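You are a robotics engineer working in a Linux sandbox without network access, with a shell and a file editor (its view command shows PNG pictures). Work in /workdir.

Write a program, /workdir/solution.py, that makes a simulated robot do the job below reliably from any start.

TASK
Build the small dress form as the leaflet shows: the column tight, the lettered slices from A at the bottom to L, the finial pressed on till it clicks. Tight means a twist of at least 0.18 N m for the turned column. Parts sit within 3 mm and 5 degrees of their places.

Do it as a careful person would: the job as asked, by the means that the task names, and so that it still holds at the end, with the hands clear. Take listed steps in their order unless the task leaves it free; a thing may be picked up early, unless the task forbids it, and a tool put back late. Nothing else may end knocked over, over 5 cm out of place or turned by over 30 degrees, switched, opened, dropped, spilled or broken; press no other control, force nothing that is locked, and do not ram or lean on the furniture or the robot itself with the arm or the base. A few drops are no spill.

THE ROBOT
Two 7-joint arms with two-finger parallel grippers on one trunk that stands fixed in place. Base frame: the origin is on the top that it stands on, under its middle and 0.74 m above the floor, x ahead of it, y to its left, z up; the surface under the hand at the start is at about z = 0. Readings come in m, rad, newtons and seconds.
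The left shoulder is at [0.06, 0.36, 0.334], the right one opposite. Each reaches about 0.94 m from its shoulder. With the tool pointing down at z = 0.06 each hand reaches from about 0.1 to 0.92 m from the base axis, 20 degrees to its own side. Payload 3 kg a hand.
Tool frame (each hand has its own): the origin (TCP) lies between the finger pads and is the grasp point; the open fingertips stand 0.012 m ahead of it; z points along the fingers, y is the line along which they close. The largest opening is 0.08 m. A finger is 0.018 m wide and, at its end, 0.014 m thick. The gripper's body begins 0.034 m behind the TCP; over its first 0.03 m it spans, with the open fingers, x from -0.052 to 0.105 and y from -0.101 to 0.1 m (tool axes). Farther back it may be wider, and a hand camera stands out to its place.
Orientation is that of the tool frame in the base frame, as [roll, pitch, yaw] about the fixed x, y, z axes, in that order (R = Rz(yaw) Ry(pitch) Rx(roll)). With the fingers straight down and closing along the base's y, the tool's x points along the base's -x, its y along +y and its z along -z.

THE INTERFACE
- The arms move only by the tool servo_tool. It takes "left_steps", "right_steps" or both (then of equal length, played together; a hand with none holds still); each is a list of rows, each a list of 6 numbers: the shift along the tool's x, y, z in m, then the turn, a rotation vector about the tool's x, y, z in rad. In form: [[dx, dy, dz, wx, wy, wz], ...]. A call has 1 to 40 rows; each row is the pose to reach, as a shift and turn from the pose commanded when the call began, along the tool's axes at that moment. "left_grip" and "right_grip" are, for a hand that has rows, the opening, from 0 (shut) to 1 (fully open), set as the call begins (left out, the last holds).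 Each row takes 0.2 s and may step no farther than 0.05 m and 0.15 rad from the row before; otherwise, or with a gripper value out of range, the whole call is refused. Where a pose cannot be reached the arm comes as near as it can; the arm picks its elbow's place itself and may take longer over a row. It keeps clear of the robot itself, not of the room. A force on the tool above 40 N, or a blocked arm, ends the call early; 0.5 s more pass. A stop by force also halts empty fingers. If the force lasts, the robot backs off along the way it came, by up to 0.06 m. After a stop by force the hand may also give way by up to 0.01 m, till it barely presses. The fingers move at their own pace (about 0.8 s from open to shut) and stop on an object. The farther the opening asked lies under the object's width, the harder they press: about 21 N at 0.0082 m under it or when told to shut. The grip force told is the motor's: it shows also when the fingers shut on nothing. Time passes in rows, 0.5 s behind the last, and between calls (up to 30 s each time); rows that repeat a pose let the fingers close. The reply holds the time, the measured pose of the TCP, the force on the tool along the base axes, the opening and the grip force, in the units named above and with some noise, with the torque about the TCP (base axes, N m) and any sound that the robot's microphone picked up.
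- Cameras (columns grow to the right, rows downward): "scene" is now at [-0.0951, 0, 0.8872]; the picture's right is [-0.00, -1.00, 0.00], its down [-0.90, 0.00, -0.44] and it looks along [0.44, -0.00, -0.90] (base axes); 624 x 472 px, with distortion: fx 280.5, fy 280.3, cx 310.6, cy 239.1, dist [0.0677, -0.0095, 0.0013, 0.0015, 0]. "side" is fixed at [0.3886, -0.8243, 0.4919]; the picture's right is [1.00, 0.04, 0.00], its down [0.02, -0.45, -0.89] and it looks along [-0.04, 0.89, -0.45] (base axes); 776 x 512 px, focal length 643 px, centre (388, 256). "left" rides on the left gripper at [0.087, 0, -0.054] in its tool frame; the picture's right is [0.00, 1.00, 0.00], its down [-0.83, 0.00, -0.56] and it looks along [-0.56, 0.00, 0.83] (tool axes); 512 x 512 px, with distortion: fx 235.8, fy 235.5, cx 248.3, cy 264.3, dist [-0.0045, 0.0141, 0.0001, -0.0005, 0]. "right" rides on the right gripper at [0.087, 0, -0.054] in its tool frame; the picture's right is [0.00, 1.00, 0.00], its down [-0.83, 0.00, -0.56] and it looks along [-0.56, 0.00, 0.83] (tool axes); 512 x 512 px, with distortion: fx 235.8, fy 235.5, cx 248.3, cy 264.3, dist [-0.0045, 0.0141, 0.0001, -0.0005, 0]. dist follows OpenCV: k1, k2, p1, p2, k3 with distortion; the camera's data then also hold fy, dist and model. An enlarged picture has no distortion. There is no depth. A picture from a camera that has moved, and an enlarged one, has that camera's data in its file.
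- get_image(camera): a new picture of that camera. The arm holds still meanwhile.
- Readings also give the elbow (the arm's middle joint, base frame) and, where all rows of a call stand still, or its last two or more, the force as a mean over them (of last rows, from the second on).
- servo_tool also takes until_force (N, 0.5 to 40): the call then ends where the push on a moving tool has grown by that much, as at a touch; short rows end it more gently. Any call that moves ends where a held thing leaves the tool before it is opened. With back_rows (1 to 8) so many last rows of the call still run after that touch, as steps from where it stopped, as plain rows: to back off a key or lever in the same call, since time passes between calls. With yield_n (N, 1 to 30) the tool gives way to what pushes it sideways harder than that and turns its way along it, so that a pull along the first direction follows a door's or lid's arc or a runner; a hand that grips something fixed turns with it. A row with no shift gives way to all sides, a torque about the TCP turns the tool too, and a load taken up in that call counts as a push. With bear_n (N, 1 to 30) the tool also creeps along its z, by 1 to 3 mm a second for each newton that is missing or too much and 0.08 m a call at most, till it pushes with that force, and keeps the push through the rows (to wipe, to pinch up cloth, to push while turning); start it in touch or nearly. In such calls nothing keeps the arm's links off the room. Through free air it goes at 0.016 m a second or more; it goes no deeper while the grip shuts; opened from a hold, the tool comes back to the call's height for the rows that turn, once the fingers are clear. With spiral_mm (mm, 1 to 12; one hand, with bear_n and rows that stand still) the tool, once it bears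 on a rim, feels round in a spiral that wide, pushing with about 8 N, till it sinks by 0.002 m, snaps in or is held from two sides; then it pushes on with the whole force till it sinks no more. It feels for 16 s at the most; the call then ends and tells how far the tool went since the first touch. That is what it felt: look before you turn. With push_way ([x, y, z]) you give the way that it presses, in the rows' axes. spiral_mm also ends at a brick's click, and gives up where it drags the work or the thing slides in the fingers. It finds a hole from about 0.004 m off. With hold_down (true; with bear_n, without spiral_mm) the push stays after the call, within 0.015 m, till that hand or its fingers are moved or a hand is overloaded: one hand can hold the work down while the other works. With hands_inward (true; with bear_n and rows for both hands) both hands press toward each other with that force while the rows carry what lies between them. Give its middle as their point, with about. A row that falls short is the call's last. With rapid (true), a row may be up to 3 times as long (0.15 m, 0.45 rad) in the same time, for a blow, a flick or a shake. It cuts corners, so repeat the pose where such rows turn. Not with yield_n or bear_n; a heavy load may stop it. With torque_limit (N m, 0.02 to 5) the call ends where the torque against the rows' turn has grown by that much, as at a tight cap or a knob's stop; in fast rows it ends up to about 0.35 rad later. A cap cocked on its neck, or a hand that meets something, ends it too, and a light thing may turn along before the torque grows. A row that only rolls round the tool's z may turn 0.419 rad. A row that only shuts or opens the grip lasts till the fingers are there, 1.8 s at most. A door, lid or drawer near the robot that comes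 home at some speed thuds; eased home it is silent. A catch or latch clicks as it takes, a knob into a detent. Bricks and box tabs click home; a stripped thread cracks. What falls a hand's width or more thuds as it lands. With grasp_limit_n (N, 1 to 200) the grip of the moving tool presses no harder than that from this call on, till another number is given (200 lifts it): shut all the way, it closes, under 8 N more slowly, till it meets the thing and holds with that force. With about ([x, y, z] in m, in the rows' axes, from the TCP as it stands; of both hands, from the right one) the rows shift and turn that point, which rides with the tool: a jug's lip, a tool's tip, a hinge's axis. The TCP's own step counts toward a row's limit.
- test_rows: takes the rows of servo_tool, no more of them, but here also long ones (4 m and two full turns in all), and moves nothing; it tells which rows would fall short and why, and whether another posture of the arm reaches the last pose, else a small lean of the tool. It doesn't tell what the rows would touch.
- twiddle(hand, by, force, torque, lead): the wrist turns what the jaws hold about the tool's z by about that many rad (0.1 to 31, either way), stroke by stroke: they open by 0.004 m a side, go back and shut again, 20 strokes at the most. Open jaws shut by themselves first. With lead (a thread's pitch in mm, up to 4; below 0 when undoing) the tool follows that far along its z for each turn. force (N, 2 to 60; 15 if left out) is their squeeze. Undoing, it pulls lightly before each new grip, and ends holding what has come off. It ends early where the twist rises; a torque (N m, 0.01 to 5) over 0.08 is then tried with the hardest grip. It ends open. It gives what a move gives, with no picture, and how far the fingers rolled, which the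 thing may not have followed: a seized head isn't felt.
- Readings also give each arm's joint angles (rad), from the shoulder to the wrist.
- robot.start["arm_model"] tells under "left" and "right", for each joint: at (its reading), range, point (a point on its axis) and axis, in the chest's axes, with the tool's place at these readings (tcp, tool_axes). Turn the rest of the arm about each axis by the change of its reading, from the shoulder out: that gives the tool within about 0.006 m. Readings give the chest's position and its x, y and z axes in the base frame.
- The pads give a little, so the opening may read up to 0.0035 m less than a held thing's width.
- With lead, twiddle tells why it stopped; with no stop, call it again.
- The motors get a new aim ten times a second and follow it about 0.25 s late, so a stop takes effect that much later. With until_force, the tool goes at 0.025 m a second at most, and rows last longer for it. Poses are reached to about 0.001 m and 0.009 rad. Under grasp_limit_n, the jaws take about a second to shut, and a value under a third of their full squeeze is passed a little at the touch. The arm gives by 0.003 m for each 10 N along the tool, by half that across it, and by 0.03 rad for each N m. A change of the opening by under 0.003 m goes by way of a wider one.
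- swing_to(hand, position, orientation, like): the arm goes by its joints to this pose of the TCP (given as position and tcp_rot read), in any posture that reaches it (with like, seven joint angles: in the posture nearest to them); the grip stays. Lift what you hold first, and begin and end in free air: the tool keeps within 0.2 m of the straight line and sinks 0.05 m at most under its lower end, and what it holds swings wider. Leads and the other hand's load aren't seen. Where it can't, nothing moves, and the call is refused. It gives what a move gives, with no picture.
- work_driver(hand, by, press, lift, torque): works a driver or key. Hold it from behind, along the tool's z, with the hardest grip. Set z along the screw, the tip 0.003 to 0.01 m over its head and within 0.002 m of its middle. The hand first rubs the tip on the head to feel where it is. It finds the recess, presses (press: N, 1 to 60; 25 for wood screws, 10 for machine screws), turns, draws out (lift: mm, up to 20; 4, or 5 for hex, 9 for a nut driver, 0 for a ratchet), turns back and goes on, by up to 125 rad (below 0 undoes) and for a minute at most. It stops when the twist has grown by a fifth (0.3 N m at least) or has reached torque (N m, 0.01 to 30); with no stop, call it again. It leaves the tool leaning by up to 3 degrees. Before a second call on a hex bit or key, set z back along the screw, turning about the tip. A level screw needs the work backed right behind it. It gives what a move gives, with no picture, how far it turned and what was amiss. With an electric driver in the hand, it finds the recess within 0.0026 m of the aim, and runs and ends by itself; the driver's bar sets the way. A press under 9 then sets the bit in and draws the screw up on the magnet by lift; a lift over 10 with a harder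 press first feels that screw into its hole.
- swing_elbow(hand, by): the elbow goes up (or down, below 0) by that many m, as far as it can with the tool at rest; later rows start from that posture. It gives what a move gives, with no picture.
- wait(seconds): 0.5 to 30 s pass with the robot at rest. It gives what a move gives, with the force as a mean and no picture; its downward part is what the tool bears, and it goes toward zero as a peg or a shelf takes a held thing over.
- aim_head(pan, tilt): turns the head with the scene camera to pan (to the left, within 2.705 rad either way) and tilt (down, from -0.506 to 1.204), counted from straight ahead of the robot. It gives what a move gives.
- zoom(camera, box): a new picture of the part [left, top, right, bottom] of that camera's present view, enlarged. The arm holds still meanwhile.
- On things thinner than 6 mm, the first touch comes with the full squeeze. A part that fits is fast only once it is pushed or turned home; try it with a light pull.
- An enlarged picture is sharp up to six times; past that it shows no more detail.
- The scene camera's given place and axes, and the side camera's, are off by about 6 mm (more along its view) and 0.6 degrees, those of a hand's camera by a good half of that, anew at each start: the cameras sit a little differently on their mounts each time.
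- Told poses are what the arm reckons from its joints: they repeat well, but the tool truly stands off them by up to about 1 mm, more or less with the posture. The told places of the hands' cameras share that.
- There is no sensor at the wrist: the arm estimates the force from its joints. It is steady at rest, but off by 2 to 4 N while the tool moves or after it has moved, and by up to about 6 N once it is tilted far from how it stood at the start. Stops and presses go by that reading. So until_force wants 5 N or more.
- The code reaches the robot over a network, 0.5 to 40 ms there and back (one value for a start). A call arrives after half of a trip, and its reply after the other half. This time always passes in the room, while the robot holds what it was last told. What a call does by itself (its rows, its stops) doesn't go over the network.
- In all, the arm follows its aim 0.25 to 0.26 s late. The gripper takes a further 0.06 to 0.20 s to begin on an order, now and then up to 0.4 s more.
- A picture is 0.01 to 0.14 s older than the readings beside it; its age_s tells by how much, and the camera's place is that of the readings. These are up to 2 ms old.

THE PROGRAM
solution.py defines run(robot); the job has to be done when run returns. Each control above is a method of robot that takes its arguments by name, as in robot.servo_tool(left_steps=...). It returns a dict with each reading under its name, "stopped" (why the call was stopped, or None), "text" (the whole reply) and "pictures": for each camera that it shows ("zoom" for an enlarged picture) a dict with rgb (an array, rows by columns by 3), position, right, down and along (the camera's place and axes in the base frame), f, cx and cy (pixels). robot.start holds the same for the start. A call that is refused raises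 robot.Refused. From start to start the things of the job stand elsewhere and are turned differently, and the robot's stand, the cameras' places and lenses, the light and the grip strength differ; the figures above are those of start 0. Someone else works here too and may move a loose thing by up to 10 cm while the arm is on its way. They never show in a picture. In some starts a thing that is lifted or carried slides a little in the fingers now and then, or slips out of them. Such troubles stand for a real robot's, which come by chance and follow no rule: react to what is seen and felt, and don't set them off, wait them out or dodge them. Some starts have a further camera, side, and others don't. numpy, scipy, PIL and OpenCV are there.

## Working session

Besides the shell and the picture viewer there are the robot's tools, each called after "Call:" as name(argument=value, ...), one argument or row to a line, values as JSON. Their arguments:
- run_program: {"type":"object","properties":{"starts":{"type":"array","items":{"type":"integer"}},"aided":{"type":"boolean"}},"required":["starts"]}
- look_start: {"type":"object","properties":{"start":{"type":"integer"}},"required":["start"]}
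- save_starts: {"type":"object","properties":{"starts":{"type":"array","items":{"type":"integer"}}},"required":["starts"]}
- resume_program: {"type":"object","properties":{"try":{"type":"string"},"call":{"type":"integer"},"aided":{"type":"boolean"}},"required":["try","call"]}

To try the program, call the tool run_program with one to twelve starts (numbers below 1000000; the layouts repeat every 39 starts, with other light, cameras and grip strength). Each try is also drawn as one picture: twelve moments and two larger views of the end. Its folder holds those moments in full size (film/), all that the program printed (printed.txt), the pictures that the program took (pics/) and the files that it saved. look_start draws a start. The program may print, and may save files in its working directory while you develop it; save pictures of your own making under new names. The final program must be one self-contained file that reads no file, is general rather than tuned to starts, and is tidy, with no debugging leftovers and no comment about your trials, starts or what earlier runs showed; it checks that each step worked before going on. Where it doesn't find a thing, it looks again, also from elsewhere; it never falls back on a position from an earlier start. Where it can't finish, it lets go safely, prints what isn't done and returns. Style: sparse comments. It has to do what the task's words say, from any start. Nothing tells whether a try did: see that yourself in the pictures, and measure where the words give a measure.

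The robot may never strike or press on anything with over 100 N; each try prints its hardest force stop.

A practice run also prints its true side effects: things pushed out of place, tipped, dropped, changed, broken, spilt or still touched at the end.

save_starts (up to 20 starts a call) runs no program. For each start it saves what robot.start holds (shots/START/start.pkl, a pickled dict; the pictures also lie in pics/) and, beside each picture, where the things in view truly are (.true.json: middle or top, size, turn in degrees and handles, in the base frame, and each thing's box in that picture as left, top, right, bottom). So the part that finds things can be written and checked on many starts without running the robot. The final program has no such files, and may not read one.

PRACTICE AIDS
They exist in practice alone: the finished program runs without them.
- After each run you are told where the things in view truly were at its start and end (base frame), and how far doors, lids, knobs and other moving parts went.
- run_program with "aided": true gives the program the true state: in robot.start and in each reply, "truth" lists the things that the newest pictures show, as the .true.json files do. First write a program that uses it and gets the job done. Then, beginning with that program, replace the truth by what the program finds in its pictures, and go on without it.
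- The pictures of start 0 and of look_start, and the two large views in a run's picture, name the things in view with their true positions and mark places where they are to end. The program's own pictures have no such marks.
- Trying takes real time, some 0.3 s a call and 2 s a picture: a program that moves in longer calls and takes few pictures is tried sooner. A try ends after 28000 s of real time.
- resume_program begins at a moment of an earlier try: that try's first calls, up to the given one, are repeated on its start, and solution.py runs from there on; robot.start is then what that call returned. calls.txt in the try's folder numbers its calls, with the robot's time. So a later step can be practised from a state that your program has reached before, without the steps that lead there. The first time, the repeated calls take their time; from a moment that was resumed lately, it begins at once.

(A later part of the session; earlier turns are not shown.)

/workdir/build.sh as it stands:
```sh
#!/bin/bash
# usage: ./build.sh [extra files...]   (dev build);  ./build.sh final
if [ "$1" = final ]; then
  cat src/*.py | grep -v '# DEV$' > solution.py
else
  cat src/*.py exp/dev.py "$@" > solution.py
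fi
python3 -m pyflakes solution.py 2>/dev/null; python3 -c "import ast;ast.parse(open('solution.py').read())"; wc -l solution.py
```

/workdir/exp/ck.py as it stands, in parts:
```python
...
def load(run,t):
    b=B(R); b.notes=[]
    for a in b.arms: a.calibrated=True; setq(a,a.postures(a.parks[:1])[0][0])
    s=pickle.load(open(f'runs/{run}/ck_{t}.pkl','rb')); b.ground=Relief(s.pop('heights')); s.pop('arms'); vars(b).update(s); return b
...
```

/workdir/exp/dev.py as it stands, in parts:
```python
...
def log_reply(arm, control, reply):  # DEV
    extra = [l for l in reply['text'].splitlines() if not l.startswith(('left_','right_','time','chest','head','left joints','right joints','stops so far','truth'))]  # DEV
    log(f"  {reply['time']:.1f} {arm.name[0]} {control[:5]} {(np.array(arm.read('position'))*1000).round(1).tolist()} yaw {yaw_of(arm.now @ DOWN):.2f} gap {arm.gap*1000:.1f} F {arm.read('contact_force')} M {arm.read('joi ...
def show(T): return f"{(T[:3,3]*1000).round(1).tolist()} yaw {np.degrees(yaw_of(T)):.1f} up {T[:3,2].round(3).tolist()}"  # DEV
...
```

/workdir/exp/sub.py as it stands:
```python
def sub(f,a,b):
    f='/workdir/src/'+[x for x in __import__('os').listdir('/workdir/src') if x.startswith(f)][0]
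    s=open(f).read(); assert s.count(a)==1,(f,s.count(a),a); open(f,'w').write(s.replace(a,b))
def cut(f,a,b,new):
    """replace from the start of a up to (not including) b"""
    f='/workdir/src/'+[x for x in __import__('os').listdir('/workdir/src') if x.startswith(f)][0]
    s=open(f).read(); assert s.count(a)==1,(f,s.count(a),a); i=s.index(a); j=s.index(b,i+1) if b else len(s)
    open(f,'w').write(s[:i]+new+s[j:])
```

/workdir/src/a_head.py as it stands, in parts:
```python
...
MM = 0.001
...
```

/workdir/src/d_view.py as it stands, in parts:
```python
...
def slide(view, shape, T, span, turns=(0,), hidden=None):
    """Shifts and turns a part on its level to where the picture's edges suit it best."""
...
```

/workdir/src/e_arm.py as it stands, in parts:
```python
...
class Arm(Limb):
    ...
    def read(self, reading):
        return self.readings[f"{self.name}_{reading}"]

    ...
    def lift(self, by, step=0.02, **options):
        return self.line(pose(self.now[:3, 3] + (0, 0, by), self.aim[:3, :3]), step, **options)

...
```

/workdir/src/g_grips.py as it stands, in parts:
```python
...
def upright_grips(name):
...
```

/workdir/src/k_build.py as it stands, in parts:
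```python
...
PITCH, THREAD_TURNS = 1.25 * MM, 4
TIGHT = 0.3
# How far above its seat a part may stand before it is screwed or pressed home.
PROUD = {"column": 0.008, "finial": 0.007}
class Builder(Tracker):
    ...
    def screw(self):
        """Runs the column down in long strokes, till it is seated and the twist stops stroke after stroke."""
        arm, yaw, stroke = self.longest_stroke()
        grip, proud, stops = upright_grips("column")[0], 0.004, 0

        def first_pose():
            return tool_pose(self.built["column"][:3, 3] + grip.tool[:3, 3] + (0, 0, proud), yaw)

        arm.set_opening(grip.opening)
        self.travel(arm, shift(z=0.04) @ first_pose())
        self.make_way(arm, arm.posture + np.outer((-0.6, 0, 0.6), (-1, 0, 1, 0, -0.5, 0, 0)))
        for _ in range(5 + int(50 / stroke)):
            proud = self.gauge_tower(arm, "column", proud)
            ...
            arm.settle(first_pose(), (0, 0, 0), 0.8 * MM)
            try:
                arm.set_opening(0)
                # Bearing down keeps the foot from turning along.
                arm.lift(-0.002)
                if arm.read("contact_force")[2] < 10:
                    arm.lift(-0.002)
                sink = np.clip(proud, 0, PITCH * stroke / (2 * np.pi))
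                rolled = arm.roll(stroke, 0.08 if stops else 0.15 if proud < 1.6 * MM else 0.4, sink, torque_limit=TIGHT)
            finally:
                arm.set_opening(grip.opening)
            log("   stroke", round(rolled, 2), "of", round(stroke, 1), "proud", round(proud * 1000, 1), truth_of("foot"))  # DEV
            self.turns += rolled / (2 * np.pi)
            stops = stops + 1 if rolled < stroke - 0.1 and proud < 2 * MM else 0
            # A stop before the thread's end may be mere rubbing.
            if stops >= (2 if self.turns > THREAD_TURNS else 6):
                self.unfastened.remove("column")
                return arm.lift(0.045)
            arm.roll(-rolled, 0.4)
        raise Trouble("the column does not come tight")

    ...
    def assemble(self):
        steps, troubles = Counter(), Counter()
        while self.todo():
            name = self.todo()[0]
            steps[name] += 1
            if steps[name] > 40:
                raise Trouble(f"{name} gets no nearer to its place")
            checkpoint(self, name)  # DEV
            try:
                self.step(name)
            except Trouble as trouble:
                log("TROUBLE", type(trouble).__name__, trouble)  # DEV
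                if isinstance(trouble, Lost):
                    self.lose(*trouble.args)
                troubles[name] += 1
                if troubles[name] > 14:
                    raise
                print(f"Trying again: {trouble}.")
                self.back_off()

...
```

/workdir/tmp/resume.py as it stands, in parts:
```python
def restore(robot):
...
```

```bash
cd /workdir && grep -E "  stroke|LEFT column|stopped in row.*torque" runs/037_start220/log.txt | cut -c1-190; grep -B4 "  stroke" runs/037_start220/log.txt | tail -44 | cut -c1-170
```

```text
[  248]    LEFT column 5.2 of 12.1 rise 0.2 [0.1, 0.5, 5.2, -4.2, 0.7, 1.3]
[  263]    stroke 4.4 of 4.4 proud 4.5 
[  274]    stroke 4.4 of 4.4 proud 4.1 
[  285]    stroke 4.4 of 4.4 proud 2.9 
[  297]    stroke 4.41 of 4.4 proud 2.5 
[  314]    stroke 4.4 of 4.4 proud 1.3 
[  331]    stroke 4.4 of 4.4 proud 0.6 
[  347]    stroke 4.4 of 4.4 proud -0.1 
[  364]    stroke 4.4 of 4.4 proud 0.1 
[  380]    stroke 4.4 of 4.4 proud -0.2 
[  397]    stroke 4.39 of 4.4 proud 0.1 
[  406]   316.5 r servo [320.3, -21.4, 77.2] yaw 2.95 gap 25.8 F [-1.5, 1.4, -0.8] M [0.948, 0.208, -0.028, 2.63, 0.021, 0.302, -2.046] stopped in row 7 (right hand): the torque grew by the 
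[  407]    stroke 0.95 of 4.4 proud -0.0 
[  414]   324.8 r servo [321.7, -21.3, 77.8] yaw -2.99 gap 25.8 F [-0.2, 0.5, 0.9] M [0.876, 0.208, 0.033, 2.63, -0.007, 0.304, -2.379] stopped in row 9 (right hand): the torque grew by the 
[  416]    stroke 0.61 of 4.4 proud -0.2 
[  314]   219.9 r servo [319.4, -19.8, 80.3] yaw -0.50 gap 41.0 F [1.4, 1.0, 0.5] M [1.676, 0.269, -0.665, 2.609, 0.494, 0.358, 1.059]
[  314]    stroke 4.4 of 4.4 proud 1.3 
--
[  319]   225.5 r servo [319.6, -20.2, 81.2] yaw -2.39 gap 25.8 F [-1.3, 0.2, 4.8] M [0.759, 0.197, 0.141, 2.63, -0.089, 0.318, -2.915]
[  320]   226.2 r servo [319.7, -20.1, 81.2] yaw -2.39 gap 25.8 F [-2.7, -1.7, 10.2] M [0.759, 0.197, 0.141, 2.63, -0.091, 0.314, -2.913]
[  329]   233.9 r servo [319.9, -20.1, 77.6] yaw -0.50 gap 25.8 F [-0.4, -0.2, 3.5] M [1.674, 0.279, -0.66, 2.606, 0.496, 0.354, 1.058]
[  331]   235.3 r servo [319.9, -20.2, 77.4] yaw -0.50 gap 41.0 F [-0.4, -0.3, -0.1] M [1.674, 0.279, -0.66, 2.606, 0.497, 0.354, 1.059]
[  331]    stroke 4.4 of 4.4 proud 0.6 
--
[  336]   240.8 r servo [319.6, -20.3, 81.1] yaw -2.38 gap 25.8 F [-1.4, -1.3, 6.8] M [0.754, 0.199, 0.147, 2.628, -0.091, 0.319, -2.922]
[  337]   241.5 r servo [319.6, -20.3, 81.1] yaw -2.38 gap 25.8 F [-2.7, -2.5, 11.7] M [0.754, 0.199, 0.147, 2.63, -0.093, 0.316, -2.92]
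[  346]   251.7 r servo [319.7, -19.8, 77.0] yaw -0.50 gap 25.8 F [-0.4, 1.8, 0.3] M [1.655, 0.278, -0.641, 2.608, 0.489, 0.347, 1.065]
[  347]   252.6 r servo [319.8, -19.9, 76.9] yaw -0.50 gap 41.0 F [-0.3, 1.0, 0.0] M [1.655, 0.278, -0.641, 2.608, 0.489, 0.347, 1.066]
[  347]    stroke 4.4 of 4.4 proud -0.1 
--
[  352]   258.0 r servo [320.1, -20.5, 80.9] yaw -2.38 gap 25.8 F [-2.1, 0.3, 6.0] M [0.784, 0.199, 0.119, 2.63, -0.077, 0.312, -2.934]
[  353]   258.8 r servo [320.2, -20.5, 80.9] yaw -2.38 gap 25.8 F [-3.0, -1.2, 10.9] M [0.784, 0.199, 0.119, 2.632, -0.079, 0.311, -2.932]
[  362]   269.7 r servo [320.2, -21.4, 77.4] yaw -0.49 gap 25.8 F [0.7, 0.7, -0.1] M [1.635, 0.271, -0.628, 2.611, 0.482, 0.344, 1.058]
[  364]   270.8 r servo [320.2, -21.4, 77.4] yaw -0.50 gap 40.7 F [0.1, 0.5, 0.1] M [1.637, 0.272, -0.628, 2.611, 0.483, 0.346, 1.066]
[  364]    stroke 4.4 of 4.4 proud 0.1 
--
[  369]   276.3 r servo [320.8, -21.6, 81.2] yaw -2.38 gap 25.8 F [-2.6, -0.4, 6.9] M [0.775, 0.197, 0.124, 2.634, -0.08, 0.314, -2.93]
[  370]   277.0 r servo [320.8, -21.6, 81.2] yaw -2.38 gap 25.8 F [-3.6, -1.6, 12.1] M [0.775, 0.197, 0.124, 2.634, -0.082, 0.312, -2.929]
[  379]   288.3 r servo [321.0, -21.7, 77.0] yaw -0.49 gap 25.8 F [0.0, 0.5, 0.2] M [1.621, 0.271, -0.618, 2.611, 0.478, 0.342, 1.063]
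[  380]   289.3 r servo [321.0, -21.7, 77.0] yaw -0.49 gap 41.0 F [0.1, 0.6, -0.2] M [1.621, 0.271, -0.616, 2.611, 0.478, 0.342, 1.063]
[  380]    stroke 4.4 of 4.4 proud -0.2 
--
[  386]   294.6 r servo [321.2, -22.0, 81.1] yaw -2.38 gap 25.8 F [-1.0, -0.9, 5.1] M [0.787, 0.197, 0.112, 2.63, -0.068, 0.318, -2.937]
[  386]   295.3 r servo [321.2, -21.9, 81.1] yaw -2.38 gap 25.8 F [-2.4, -2.3, 10.3] M [0.785, 0.197, 0.113, 2.632, -0.068, 0.316, -2.937]
[  396]   306.3 r servo [321.4, -21.8, 77.6] yaw -0.49 gap 25.8 F [-0.7, 0.8, 1.0] M [1.641, 0.272, -0.635, 2.609, 0.482, 0.347, 1.058]
[  397]   307.2 r servo [321.4, -21.8, 77.6] yaw -0.50 gap 41.0 F [-0.1, 1.1, 1.2] M [1.642, 0.272, -0.635, 2.609, 0.483, 0.349, 1.066]
[  397]    stroke 4.39 of 4.4 proud 0.1 
--
[  403]   312.7 r servo [320.8, -21.9, 80.4] yaw -2.39 gap 25.8 F [-0.1, -2.1, 4.3] M [0.733, 0.201, 0.161, 2.632, -0.086, 0.312, -2.925]
[  403]   313.4 r servo [320.8, -21.9, 80.4] yaw -2.39 gap 25.8 F [-1.4, -3.6, 9.8] M [0.733, 0.201, 0.161, 2.634, -0.089, 0.311, -2.923]
[  406]   316.5 r servo [320.3, -21.4, 77.2] yaw 2.95 gap 25.8 F [-1.5, 1.4, -0.8] M [0.948, 0.208, -0.028, 2.63, 0.021, 0.302, -2.046] stopped in row 7 (right hand): the
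[  407]   317.4 r servo [320.3, -21.4, 77.1] yaw 2.95 gap 41.0 F [-1.4, 0.7, -0.7] M [0.948, 0.209, -0.028, 2.63, 0.021, 0.302, -2.046]
[  407]    stroke 0.95 of 4.4 proud -0.0 
--
[  411]   321.2 r servo [321.1, -21.4, 80.6] yaw -2.37 gap 25.8 F [-0.4, -2.6, 5.9] M [0.723, 0.202, 0.171, 2.628, -0.101, 0.316, -2.923]
[  412]   322.0 r servo [321.2, -21.4, 80.6] yaw -2.37 gap 25.8 F [-1.6, -4.5, 11.7] M [0.724, 0.202, 0.168, 2.628, -0.106, 0.316, -2.916]
[  414]   324.8 r servo [321.7, -21.3, 77.8] yaw -2.99 gap 25.8 F [-0.2, 0.5, 0.9] M [0.876, 0.208, 0.033, 2.63, -0.007, 0.304, -2.379] stopped in row 9 (right hand): the
[  416]   325.7 r servo [321.7, -21.3, 77.7] yaw -2.99 gap 40.7 F [-0.4, -0.2, 0.8] M [0.876, 0.208, 0.033, 2.63, -0.007, 0.302, -2.381]
[  416]    stroke 0.61 of 4.4 proud -0.2 
```

```bash
cd /workdir && cat mkresume.py; grep -n " 2[23][0-9]\.[0-9] s" runs/037_start220/calls.txt; python3 - <<'E'
import pickle,glob
s=pickle.load(open('/workdir/shots/0/start.pkl','rb'))
print([k for k in s]); print(s['text'][:300] if 'text' in s else '')
E
grep -n "column" src/c_parts.py; grep -n '"foot"' src/c_parts.py
```

```text
#!/usr/bin/env python3
"""mkresume.py RUN TIME [extra.py]: builds solution.py that resumes from the checkpoint nearest to TIME; prints the call number."""
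import sys, glob, pickle, zlib, base64, subprocess
run, t = sys.argv[1], float(sys.argv[2])
f = min(glob.glob(f'runs/{run}/ck_*.pkl'), key=lambda f: abs(float(f.split('ck_')[1][:-4]) - t))
t = float(f.split('ck_')[1][:-4])
calls = [l.split() for l in open(f'runs/{run}/calls.txt')]
call = min((c for c in calls if c[3] != 'zoom'), key=lambda c: abs(float(c[1]) - t))
import cv2
ck = pickle.load(open(f, 'rb')); sv = pickle.load(open(f'runs/{run}/survey.pkl', 'rb'))
ck['sights'] = [((cv2.imencode('.jpg', v[0], [1, 95])[1],) + v[1:], sv['loose']) for v in sv['views']]
blob = base64.b64encode(zlib.compress(pickle.dumps(ck), 9)).decode()
open('tmp/resume.py', 'w').write(f'''
def restore(robot):
    import base64, zlib
    s = _pk.loads(zlib.decompress(base64.b64decode("{blob}")))
    spy(robot)
    if "left_position" not in robot.start or "right_position" not in robot.start:
        robot.start.update(robot.wait(seconds=0.5))
    robot.start.setdefault("pictures", {{}})
    robot.start.setdefault("arm_model", {{n: dict(point=[a["shoulder"] - robot.start["chest position"]], range=a["ranges"]) for n, a in zip(HANDS, s["arms"])}})
    b = Builder(robot)
    b.ground = Relief(s.pop("heights"))
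    for arm, a in zip(b.arms, s.pop("arms")):
        arm.camera.fix, arm.offsets, arm.calibrated, arm.aim = a["fix"], a["offsets"], a["calibrated"], a["aim"]
        arm.hold = a["hold"] and Hold(*a["hold"])
    s["sights"] = [(View(dict(rgb=cv2.imdecode(j, 1), f=f, cx=c[0], cy=c[1], right=T[:3,0], down=T[:3,1], along=T[:3,2], position=T[:3,3]), np.eye(4)), k) for (j, f, c, T), k in s["sights"]]
    vars(b).update(s)
    return b
def run(robot):
    b = restore(robot)
    try:
        b.assemble()
    except Trouble as trouble:
        print(trouble)
    b.stand_clear(); print('todo', b.todo())
    print("real", round(_tm.time() - _T0), "cpu", round(_tm.process_time()))
''')
subprocess.run(['./build.sh', 'tmp/resume.py'] + sys.argv[3:])
print('checkpoint', t, 'call', call)
164:164 222.8 s servo_tool
165:165 222.8 s zoom
166:166 223.6 s servo_tool
167:167 224.8 s servo_tool
168:168 225.5 s servo_tool
169:169 226.2 s servo_tool
170:170 233.9 s servo_tool
171:171 235.3 s servo_tool
172:172 238.1 s servo_tool
173:173 238.2 s zoom
174:174 239.0 s servo_tool
['stopped', 'text', 'time', 'left_position', 'left_tcp_rot', 'left_contact_force', 'left_torque', 'left_finger_gap', 'left_grasp_force', 'left_joint angles', 'left_elbow', 'right_position', 'right_tcp_rot', 'right_contact_force', 'right_torque', 'right_finger_gap', 'right_grasp_force', 'right_joint angles', 'right_elbow', 'chest position', 'chest axes', 'head pan, tilt', 'pictures', 'arm_model']
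time: 0.0
left_position: [0.6642, 0.1468, 0.2945]
left_tcp_rot: [3.141, 0.0, -3.141]
left_contact_force: [0.0, 0.0, 0.0]
left_torque: [0.0, 0.0, 0.0]
left_finger_gap: 0.0801
left_grasp_force: 0.2
left_joint angles: [0.236, 0.312, 0.117, 1.751, -0.04, 1.082, 0.365]
left_elbow: [0.228, 0.3101, 0.609]

50:    "column": Shape("brown", [Solid([(13.2, 0), (13.6, 21.4), (9.4, 29.3), (8.4, 34.4), (13.6, 43.6), (13.6, 50)]),
47:    "foot": Shape("black", [Solid([(57.8, 0), (57.8, 7), (56.8, 8.6), (43.2, 12.9), (29.6, 17.3), (16, 21.6)]),
```

```bash
cd /workdir && grep -n " 24[0-2]\.[0-9] s" runs/037_start220/calls.txt; cat > solution.py <<'E'
import numpy as np
def run(robot):
    def show(tag, r):
        print(tag, r['time'], 'z', r['right_position'][2], 'q7', r['right_joint angles'][6], 'yaw', r['right_tcp_rot'][2], 'F', r['right_contact_force'], 'T', r['right_torque'], 'g', r['right_grasp_force'], r['right_finger_gap'], (r['stopped'] or '')[:40])
        return r
    def foot():
        t = robot.get_image(camera='right')['truth']
        t = t if isinstance(t, list) else t['things']
        print('   foot', [(x['name'], x.get('yaw')) for x in t if 'foot' in x['name'] or 'column' in x['name']])
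    def roll(n, step, **k):
        return robot.servo_tool(right_steps=[[0,0,0,0,0,step*(i+1)] for i in range(n)], **k)
    show('start', robot.wait(seconds=0.5)); foot()
    for i in range(6):
        show('step', roll(1, 0.05))
    foot()
    show('long', roll(10, 0.1)); foot()
    show('open', roll(1, 0, right_grip=0.52))
    show('back', roll(4, -0.325))
    for lim in (0.02, 0.05, 0.1):
        show(f'free {lim}', roll(4, 0.1, torque_limit=lim))
    show('up', robot.servo_tool(right_steps=[[0,0,-0.004,0,0,0]]))
    for lim in (0.15, 0.2, 0.24, 0.27, 0.3):
        show('shut', roll(1, 0, right_grip=0))
        show('bear', robot.servo_tool(right_steps=[[0,0,0.004,0,0,0]]))
        a = show(f'lim {lim}', roll(8, 0.08, torque_limit=lim)); foot()
        show('open', roll(1, 0, right_grip=0.52))
        robot.servo_tool(right_steps=[[0,0,a['right_position'][2]-0.0811,0,0,-0.1]])
    show('shut60', roll(2, 0, right_grip=0, grasp_limit_n=60))
    show('open', roll(1, 0, right_grip=0.52, grasp_limit_n=200))
    r = robot.twiddle(hand='right', by=1.0, force=40, torque=0.3); show('twiddle', r); print(r['text'][-500:]); foot()
E
```

```text
175:175 240.1 s servo_tool
176:176 240.8 s servo_tool
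177:177 241.5 s servo_tool
```

Call:
resume_program(
  try="037_start220",
  call=177,
  aided=true,
)

```text
start 220: the program ran to its end; ended at 307 s after 51 calls; force stops 0; side effects: none; picture: runs/038_start220/film.png
truly, at the start (base frame, m): form foot middle [0.32, -0.02, 0.022], turned -114.0 degrees; column collar middle [0.108, 0.003, 0.005], turned -60.0 degrees; hip plate middle [0.447, -0.036, 0.011], turned -99.0 degrees; form slice middle [0.328, 0.123, 0.01], turned -89.0 degrees; form slice middle [0.244, -0.334, 0.01], turned -92.0 degrees; form slice middle [0.237, 0.31, 0.01], turned -3.0 degrees; form slice middle [0.329, -0.169, 0.01], turned -14.0 degrees; form slice middle [0.479, 0.263, 0.01], turned -79.0 degrees; form slice middle [0.425, -0.291, 0.01], turned -60.0 degrees; form slice middle [0.41, 0.129, 0.01], turned -117.0 degrees; form slice middle [0.082, -0.08, 0.01], turned -163.0 degrees; form slice middle [0.375, 0.264, 0.01], turned 50.0 degrees; form slice middle [0.325, -0.273, 0.01], turned -87.0 degrees; form slice middle [0.185, 0.05, 0.01], turned -95.0 degrees; form slice middle [0.424, -0.163, 0.011], turned 24.0 degrees; form neck middle [0.169, 0.396, 0.019], turned -70.0 degrees
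truly, at the end (base frame, m): form foot middle [0.32, -0.02, 0.022], turned -116.0 degrees; column collar middle [0.32, -0.021, 0.027], turned -95.0 degrees; hip plate middle [0.447, -0.036, 0.011], turned -99.0 degrees; form slice middle [0.328, 0.123, 0.01], turned -89.0 degrees; form slice middle [0.244, -0.334, 0.01], turned -92.0 degrees; form slice middle [0.237, 0.31, 0.01], turned -3.0 degrees; form slice middle [0.329, -0.169, 0.01], turned -14.0 degrees; form slice middle [0.479, 0.263, 0.01], turned -79.0 degrees; form slice middle [0.425, -0.291, 0.01], turned -60.0 degrees; form slice middle [0.41, 0.129, 0.01], turned -117.0 degrees; form slice middle [0.082, -0.08, 0.01], turned -163.0 degrees; form slice middle [0.375, 0.264, 0.01], turned 50.0 degrees; form slice middle [0.325, -0.273, 0.01], turned -87.0 degrees; form slice middle [0.185, 0.05, 0.01], turned -95.0 degrees; form slice middle [0.424, -0.163, 0.011], turned 24.0 degrees; form neck middle [0.169, 0.396, 0.019], turned -70.0 degrees
 -0.326 F [-0.5, 2.0, 0.2] T [0.03, -0.09, -0.16] g 19.9 0.0258 stopped in row 4 (right hand): the torqu
   foot [('form foot', -115.0), ('column collar', -93.0)]
open 265.2 z 0.0794 q7 -1.916 yaw -0.326 F [-0.9, 1.6, 0.2] T [0.0, -0.05, -0.1] g 0.1 0.0418 
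shut 267.6 z 0.0816 q7 -2.012 yaw -0.221 F [0.5, 0.0, 0.1] T [-0.01, 0.08, -0.22] g 20.2 0.0258 
bear 268.3 z 0.0816 q7 -2.011 yaw -0.221 F [-2.4, -3.3, 11.2] T [-0.07, 0.16, -0.19] g 19.8 0.0258 
lim 0.24 271.2 z 0.0791 q7 -1.562 yaw -0.711 F [0.5, 0.7, 1.0] T [-0.04, 0.11, -0.02] g 20.5 0.0258 stopped in row 7 (right hand): the torqu
   foot [('form foot', -115.0), ('column collar', -93.0)]
open 272.1 z 0.079 q7 -1.571 yaw -0.702 F [-0.2, 1.1, 0.7] T [-0.02, 0.06, -0.08] g 0.1 0.0418 
shut 274.5 z 0.0816 q7 -1.658 yaw -0.606 F [0.0, 1.6, 0.7] T [-0.18, 0.05, 0.0] g 20.1 0.0258 
bear 275.2 z 0.0816 q7 -1.658 yaw -0.606 F [-2.8, -1.9, 11.6] T [-0.16, 0.12, -0.01] g 20.0 0.0258 
lim 0.27 278.6 z 0.0782 q7 -1.061 yaw -1.237 F [-0.3, -2.4, 3.8] T [-0.13, 0.17, 0.18] g 20.1 0.0258 
   foot [('form foot', -115.0), ('column collar', -93.0)]
open 279.9 z 0.0781 q7 -1.061 yaw -1.237 F [0.9, 0.6, 0.2] T [-0.1, 0.21, 0.02] g 0.0 0.0422 
shut 282.1 z 0.0798 q7 -1.15 yaw -1.14 F [-2.8, -0.2, 0.5] T [0.01, 0.03, -0.07] g 19.9 0.0258 
bear 282.8 z 0.0798 q7 -1.152 yaw -1.14 F [-3.1, -1.8, 7.9] T [-0.04, 0.12, -0.01] g 19.6 0.0258 
lim 0.3 285.7 z 0.0768 q7 -0.559 yaw -1.78 F [-4.9, 0.0, 3.6] T [-0.25, -0.12, 0.12] g 20.0 0.0258 
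   foot [('form foot', -115.0), ('column collar', -94.0)]
open 287.5 z 0.0767 q7 -0.557 yaw -1.78 F [-0.4, 0.0, 0.1] T [-0.06, -0.15, -0.09] g 0.1 0.0418 
shut60 289.4 z 0.0799 q7 -0.641 yaw -1.681 F [-3.2, 0.2, -0.7] T [-0.11, -0.07, -0.12] g 20.0 0.0258 
open 290.3 z 0.08 q7 -0.644 yaw -1.681 F [0.0, 0.5, -1.0] T [-0.15, 0.12, -0.14] g 0.1 0.0418 
twiddle 306.6 z 0.0796 q7 0.646 yaw -2.888 F [0.0, 1.2, 0.9] T [-0.26, 0.13, 0.01] g 0.1 0.041 
osition: [0.3197, -0.0204, 0.0796]
right_tcp_rot: [3.135, -0.002, -2.888]
right_contact_force: [0.0, 1.2, 0.9]
right_mean force: [-0.65, 1.45, 0.87]
right_torque: [-0.26, 0.13, 0.01]
right_finger_gap: 0.041
right_grasp_force: 0.1
right_joint angles: [0.925, 0.199, -0.005, 2.634, 0.023, 0.305, 0.646]
right_elbow: [0.147, -0.2459, 0.6271]
chest position: [-0.0, 0.0, 0.3339]
chest axes: [[1.0, 0.0, 0.0], [0.0, 1.0, 0.0], [0.0, 0.0, 1.0]]
head pan, tilt: [0.0, 1.101]
fingers rolled: 0.995
strokes: 2
   foot [('form foot', -116.0), ('column collar', -95.0)]
```

```bash
cd /workdir && head -28 runs/038_start220/printed.txt | cut -c1-190
```

```text
start 242.6 z 0.081 q7 -2.92 yaw 0.763 F [-2.6, -2.5, 12.1] T [-0.2, 0.01, -0.22] g 20.3 0.0258 
   foot [('form foot', -115.0), ('column collar', -93.0)]
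step 243.3 z 0.0807 q7 -2.875 yaw 0.719 F [-2.2, -3.0, 10.5] T [-0.09, -0.04, 0.17] g 20.1 0.0258 
step 244.1 z 0.0801 q7 -2.82 yaw 0.665 F [-2.2, -1.2, 10.0] T [-0.36, 0.13, 0.09] g 19.6 0.0258 
step 244.8 z 0.0797 q7 -2.77 yaw 0.612 F [1.8, 0.3, 6.2] T [-0.1, 0.13, 0.02] g 19.7 0.0258 
step 245.5 z 0.0795 q7 -2.768 yaw 0.569 F [1.0, 0.9, 6.9] T [-0.13, 0.03, 0.01] g 20.0 0.0258 
step 246.2 z 0.0792 q7 -2.71 yaw 0.519 F [2.0, 1.7, 5.7] T [-0.14, 0.14, 0.01] g 19.7 0.0258 
step 247.0 z 0.0791 q7 -2.66 yaw 0.466 F [2.9, -1.8, 5.1] T [-0.21, 0.01, 0.11] g 20.3 0.0258 
   foot [('form foot', -115.0), ('column collar', -93.0)]
long 249.7 z 0.077 q7 -1.719 yaw -0.537 F [-0.8, -0.4, 0.3] T [-0.1, -0.09, 0.02] g 20.1 0.0258 
   foot [('form foot', -115.0), ('column collar', -93.0)]
open 250.6 z 0.0769 q7 -1.719 yaw -0.537 F [-0.5, -1.0, -0.1] T [0.02, -0.12, -0.05] g 0.1 0.0418 
back 251.9 z 0.0769 q7 -2.932 yaw 0.766 F [0.7, -0.4, 0.9] T [0.04, 0.09, 0.0] g 0.1 0.0418 
free 0.02 252.6 z 0.0768 q7 -2.929 yaw 0.761 F [0.3, -0.2, 0.7] T [0.02, 0.08, 0.12] g 0.0 0.0418 stopped in row 1 (right hand): the torqu
free 0.05 253.9 z 0.0765 q7 -2.557 yaw 0.36 F [-0.2, 0.3, -0.7] T [0.03, -0.01, -0.1] g 0.1 0.0418 
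free 0.1 255.2 z 0.0773 q7 -2.187 yaw -0.04 F [-0.6, 0.4, 0.5] T [-0.03, -0.07, 0.08] g 0.2 0.0418 
up 255.9 z 0.0804 q7 -2.19 yaw -0.037 F [-0.3, 0.1, -0.3] T [-0.09, -0.13, -0.09] g 0.1 0.0418 
shut 256.9 z 0.0814 q7 -2.19 yaw -0.037 F [0.0, 0.9, 1.6] T [-0.12, 0.0, -0.14] g 20.2 0.0258 
bear 257.6 z 0.0814 q7 -2.189 yaw -0.037 F [-2.2, -2.9, 11.6] T [-0.07, 0.06, -0.14] g 20.1 0.0258 
lim 0.15 259.0 z 0.0796 q7 -1.972 yaw -0.264 F [0.6, 0.8, 1.2] T [-0.16, -0.07, -0.24] g 20.2 0.0258 stopped in row 5 (right hand): the torqu
   foot [('form foot', -115.0), ('column collar', -93.0)]
open 259.9 z 0.0795 q7 -1.974 yaw -0.258 F [0.5, 0.8, 0.8] T [-0.19, -0.04, -0.08] g 0.0 0.0418 
shut 262.1 z 0.081 q7 -2.068 yaw -0.155 F [-0.1, 0.2, 0.2] T [0.03, -0.1, -0.17] g 20.0 0.0258 
bear 262.8 z 0.081 q7 -2.066 yaw -0.155 F [0.2, -3.4, 10.9] T [-0.05, 0.0, -0.25] g 20.4 0.0258 
lim 0.2 264.1 z 0.0794 q7 -1.916 yaw -0.326 F [-0.5, 2.0, 0.2] T [0.03, -0.09, -0.16] g 19.9 0.0258 stopped in row 4 (right hand): the torqu
   foot [('form foot', -115.0), ('column collar', -93.0)]
open 265.2 z 0.0794 q7 -1.916 yaw -0.326 F [-0.9, 1.6, 0.2] T [0.0, -0.05, -0.1] g 0.1 0.0418 
shut 267.6 z 0.0816 q7 -2.012 yaw -0.221 F [0.5, 0.0, 0.1] T [-0.01, 0.08, -0.22] g 20.2 0.0258 
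```

```bash
cd /workdir && python3 - <<'E'
exec(open('/workdir/exp/sub.py').read())
sub('k','''TIGHT = 0.3
''','''# The twist that is aimed at for the column, and the least that will do.
FIRM, TIGHT = 0.3, 0.19
''')
sub('k','''        grip, proud, stops = upright_grips("column")[0], 0.004, 0
''','''        grip, proud, stops, twist = upright_grips("column")[0], 0.004, 0, FIRM
''')
sub('k','torque_limit=TIGHT','torque_limit=twist')
sub('k','''            stops = stops + 1 if rolled < stroke - 0.1 and proud < 2 * MM else 0
            # A stop before the thread's end may be mere rubbing.
            if stops >= (2 if self.turns > THREAD_TURNS else 6):
                self.unfastened.remove("column")
                return arm.lift(0.045)
''','''            seated, run_down = proud < 2 * MM, self.turns > THREAD_TURNS
            stops = stops + 1 if seated and rolled < stroke - 0.1 else 0
            # A stop before the thread's end may be mere rubbing; no stop after it means that the fingers slide.
            if stops >= (2 if run_down else 6):
                self.unfastened.remove("column")
                return arm.lift(0.045)
            if seated and run_down and not stops:
                twist = max(twist - 0.04, TIGHT)
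''')
sub('k','steps[name] > 40','steps[name] > 50')
sub('k','troubles[name] > 14','troubles[name] > 20')
E
cat > tmp/weak.py <<'E'
def run(robot):
    b = restore(robot)
    for a in b.arms: a.lift(0, grasp_limit_n=16.5)
    try: b.screw()
    except Trouble as t: print(t)
    print(b.turns, b.unfastened)
E
ls runs/037_start220/ck_* | head -30 | tr '\n' ' '; grep STEP runs/037_start220/log.txt | head -6; sed -n '/def gauge_tower/,/def find_tower/p' src/j_track.py
```

```text
runs/037_start220/ck_107.6.pkl runs/037_start220/ck_113.9.pkl runs/037_start220/ck_137.7.pkl runs/037_start220/ck_159.1.pkl runs/037_start220/ck_326.8.pkl runs/037_start220/ck_351.0.pkl runs/037_start220/ck_374.1.pkl runs/037_start220/ck_396.3.pkl runs/037_start220/ck_418.0.pkl runs/037_start220/ck_442.8.pkl runs/037_start220/ck_45.6.pkl runs/037_start220/ck_467.5.pkl runs/037_start220/ck_495.1.pkl runs/037_start220/ck_515.3.pkl runs/037_start220/ck_534.7.pkl runs/037_start220/ck_556.3.pkl runs/037_start220/ck_583.1.pkl runs/037_start220/ck_613.2.pkl runs/037_start220/ck_640.5.pkl runs/037_start220/ck_669.9.pkl runs/037_start220/ck_695.1.pkl runs/037_start220/ck_731.3.pkl runs/037_start220/ck_762.2.pkl runs/037_start220/ck_789.6.pkl runs/037_start220/ck_80.1.pkl runs/037_start220/ck_815.0.pkl runs/037_start220/ck_90.9.pkl [  104] STEP collar t 45.6
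[  176] STEP collar t 80.1
[  186] STEP collar t 90.9
[  200] STEP collar t 107.6
[  207] STEP collar t 113.9
[  230] STEP column t 137.7
    def gauge_tower(self, arm, name, proud=0.0):
        """Measures where the tower stands by one of its parts; gives how far that part is above its seat."""
        above = [n for n in self.built if self.built[n][2, 3] > self.built[name][2, 3] + MM]
        T, agreement = self.measure(arm, name, [self.built[name] @ shift(z=proud)], ON_TOWER, hidden=self.screen(arm, above))
        if agreement < LIKELY:
            self.tower_in_doubt = True
            raise Unseen(f"{name} is not seen where it was put")
        self.move_tower(name, T)
        return T[2, 3] - self.built[name][2, 3]

    def move_tower(self, name, T):
        change = level(T) @ inv(self.built[name])
        change[2, 3] = 0
        foot = self.built["foot"]
        self.built = {n: change @ part for n, part in self.built.items()}
        # A small change higher up is the play of the joints.
        if "hip" in self.built and norm((T - foot)[:2, 3]) < 0.005:
            self.built["foot"] = foot

    def find_tower(self):
```

```bash
cd /workdir && ./mkresume.py 037_start220 159.1 tmp/weak.py
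```

```text
2109 solution.py
checkpoint 159.1 call ['117', '159.1', 's', 'servo_tool']
```

Call:
resume_program(
  try="037_start220",
  call=117,
)

```text
start 220: the program ran to its end; ended at 275 s after 83 calls; force stops 0; side effects: none; picture: runs/039_start220/film.png
truly, at the start (base frame, m): form foot middle [0.32, -0.02, 0.022], turned -114.0 degrees; column collar middle [0.108, 0.003, 0.005], turned -60.0 degrees; hip plate middle [0.447, -0.036, 0.011], turned -99.0 degrees; form slice middle [0.328, 0.123, 0.01], turned -89.0 degrees; form slice middle [0.244, -0.334, 0.01], turned -92.0 degrees; form slice middle [0.237, 0.31, 0.01], turned -3.0 degrees; form slice middle [0.329, -0.169, 0.01], turned -14.0 degrees; form slice middle [0.479, 0.263, 0.01], turned -79.0 degrees; form slice middle [0.425, -0.291, 0.01], turned -60.0 degrees; form slice middle [0.41, 0.129, 0.01], turned -117.0 degrees; form slice middle [0.082, -0.08, 0.01], turned -163.0 degrees; form slice middle [0.375, 0.264, 0.01], turned 50.0 degrees; form slice middle [0.325, -0.273, 0.01], turned -87.0 degrees; form slice middle [0.185, 0.05, 0.01], turned -95.0 degrees; form slice middle [0.424, -0.163, 0.011], turned 24.0 degrees; form neck middle [0.169, 0.396, 0.019], turned -70.0 degrees
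truly, at the end (base frame, m): form foot middle [0.32, -0.02, 0.022], turned -116.0 degrees; column collar middle [0.32, -0.02, 0.027], turned -94.0 degrees; hip plate middle [0.447, -0.036, 0.011], turned -99.0 degrees; form slice middle [0.328, 0.123, 0.01], turned -89.0 degrees; form slice middle [0.244, -0.334, 0.01], turned -92.0 degrees; form slice middle [0.237, 0.31, 0.01], turned -3.0 degrees; form slice middle [0.329, -0.169, 0.01], turned -14.0 degrees; form slice middle [0.479, 0.263, 0.01], turned -79.0 degrees; form slice middle [0.425, -0.291, 0.01], turned -60.0 degrees; form slice middle [0.41, 0.129, 0.01], turned -117.0 degrees; form slice middle [0.082, -0.08, 0.01], turned -163.0 degrees; form slice middle [0.375, 0.264, 0.01], turned 50.0 degrees; form slice middle [0.325, -0.273, 0.01], turned -87.0 degrees; form slice middle [0.185, 0.05, 0.01], turned -95.0 degrees; form slice middle [0.424, -0.163, 0.011], turned 24.0 degrees; form neck middle [0.169, 0.396, 0.019], turned -70.0 degrees
5.0595882974309765 set()
```

```bash
cd /workdir && grep "  stroke" runs/039_start220/log.txt; sed -n 47,58p src/c_parts.py; sed -i 's/ gap {arm.gap\*1000:.1f} F/ gap {arm.gap*1000:.1f} G {arm.read("grasp_force")} F/' exp/dev.py && sed -i "s/arm.read(\"grasp_force\")/arm.read('grasp_force')/" exp/dev.py && ./build.sh; for f in runs/03[0-7]*/log.txt; do grep -B2 "  stroke 4" $f | grep -o "^.* [lr] servo.*gap 2[0-9.]*" | awk '{s+=$NF; for(i=1;i<6;i++) if($i=="l"||$i=="r") h=$i} END{if(NR) printf "%s%.2f ", h, s/NR}'; done
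```

```text
[  118]    stroke 4.4 of 4.4 proud 4.7 
[  128]    stroke 4.4 of 4.4 proud 4.3 
[  138]    stroke 4.4 of 4.4 proud 3.3 
[  150]    stroke 4.4 of 4.4 proud 2.4 
[  165]    stroke 4.4 of 4.4 proud 1.5 
[  181]    stroke 4.4 of 4.4 proud 0.9 
[  196]    stroke 4.4 of 4.4 proud -0.0 
[  202]    stroke 0.23 of 4.4 proud -0.0 
[  211]    stroke 0.77 of 4.4 proud -0.2 
    "foot": Shape("black", [Solid([(57.8, 0), (57.8, 7), (56.8, 8.6), (43.2, 12.9), (29.6, 17.3), (16, 21.6)]),
                            peg(4, 21.6, 43.7, bevel=1)]),
    "collar": Shape("brass", [Solid([(14.4, 0), (15, 0.6), (15, 9.4), (14.4, 10)])], [circle(4.8)]),
    "column": Shape("brown", [Solid([(13.2, 0), (13.6, 21.4), (9.4, 29.3), (8.4, 34.4), (13.6, 43.6), (13.6, 50)]),
                              peg(5, 50, 60)]),
    "neck": Shape("tan", [Solid([(14, 0), (12.5, 7), (12, 20)]), peg(3, 20, 38, bevel=0.8)]),
    "ring": Shape("red", [Solid([(12.9, 0), (13.5, 0.6), (13.5, 7.4), (12.9, 8)])], [circle(3.7)]),
    "finial": Shape("brown", [Solid([(7.1, 0), (8.5, 1.9), (8.5, 13), (7, 18.1), (2, 22.1)])]),
    **{name: plate(name) for name in OVALS},
}


2078 solution.py
l25.76 r25.50 r25.50 l25.77 r25.90 r25.62 r25.44 l25.60 r25.72 l25.70 l25.64 r25.80 l25.73 l25.64 r25.64 r25.82 r25.62 r25.50 r25.52 l25.74 l25.68 r25.70 l25.80 l25.64 r25.62 l25.50 l25.44 r25.52 l25.80 r25.48 r25.90 l25.46 l25.80 l25.46 l25.62 l25.58 r25.64 r25.70 l25.64 l25.54 r25.70 l25.80 l25.64 r25.80 l25.90 l25.60 r25.50 r25.72 l25.60 r25.92 l25.83 r25.80 l25.44 l25.60 r25.70 r25.58 r25.70 r25.80 l25.70 l25.50 l25.62 r25.80 l25.64 r25.50 r25.90 r25.80 r25.58 l25.90 
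```

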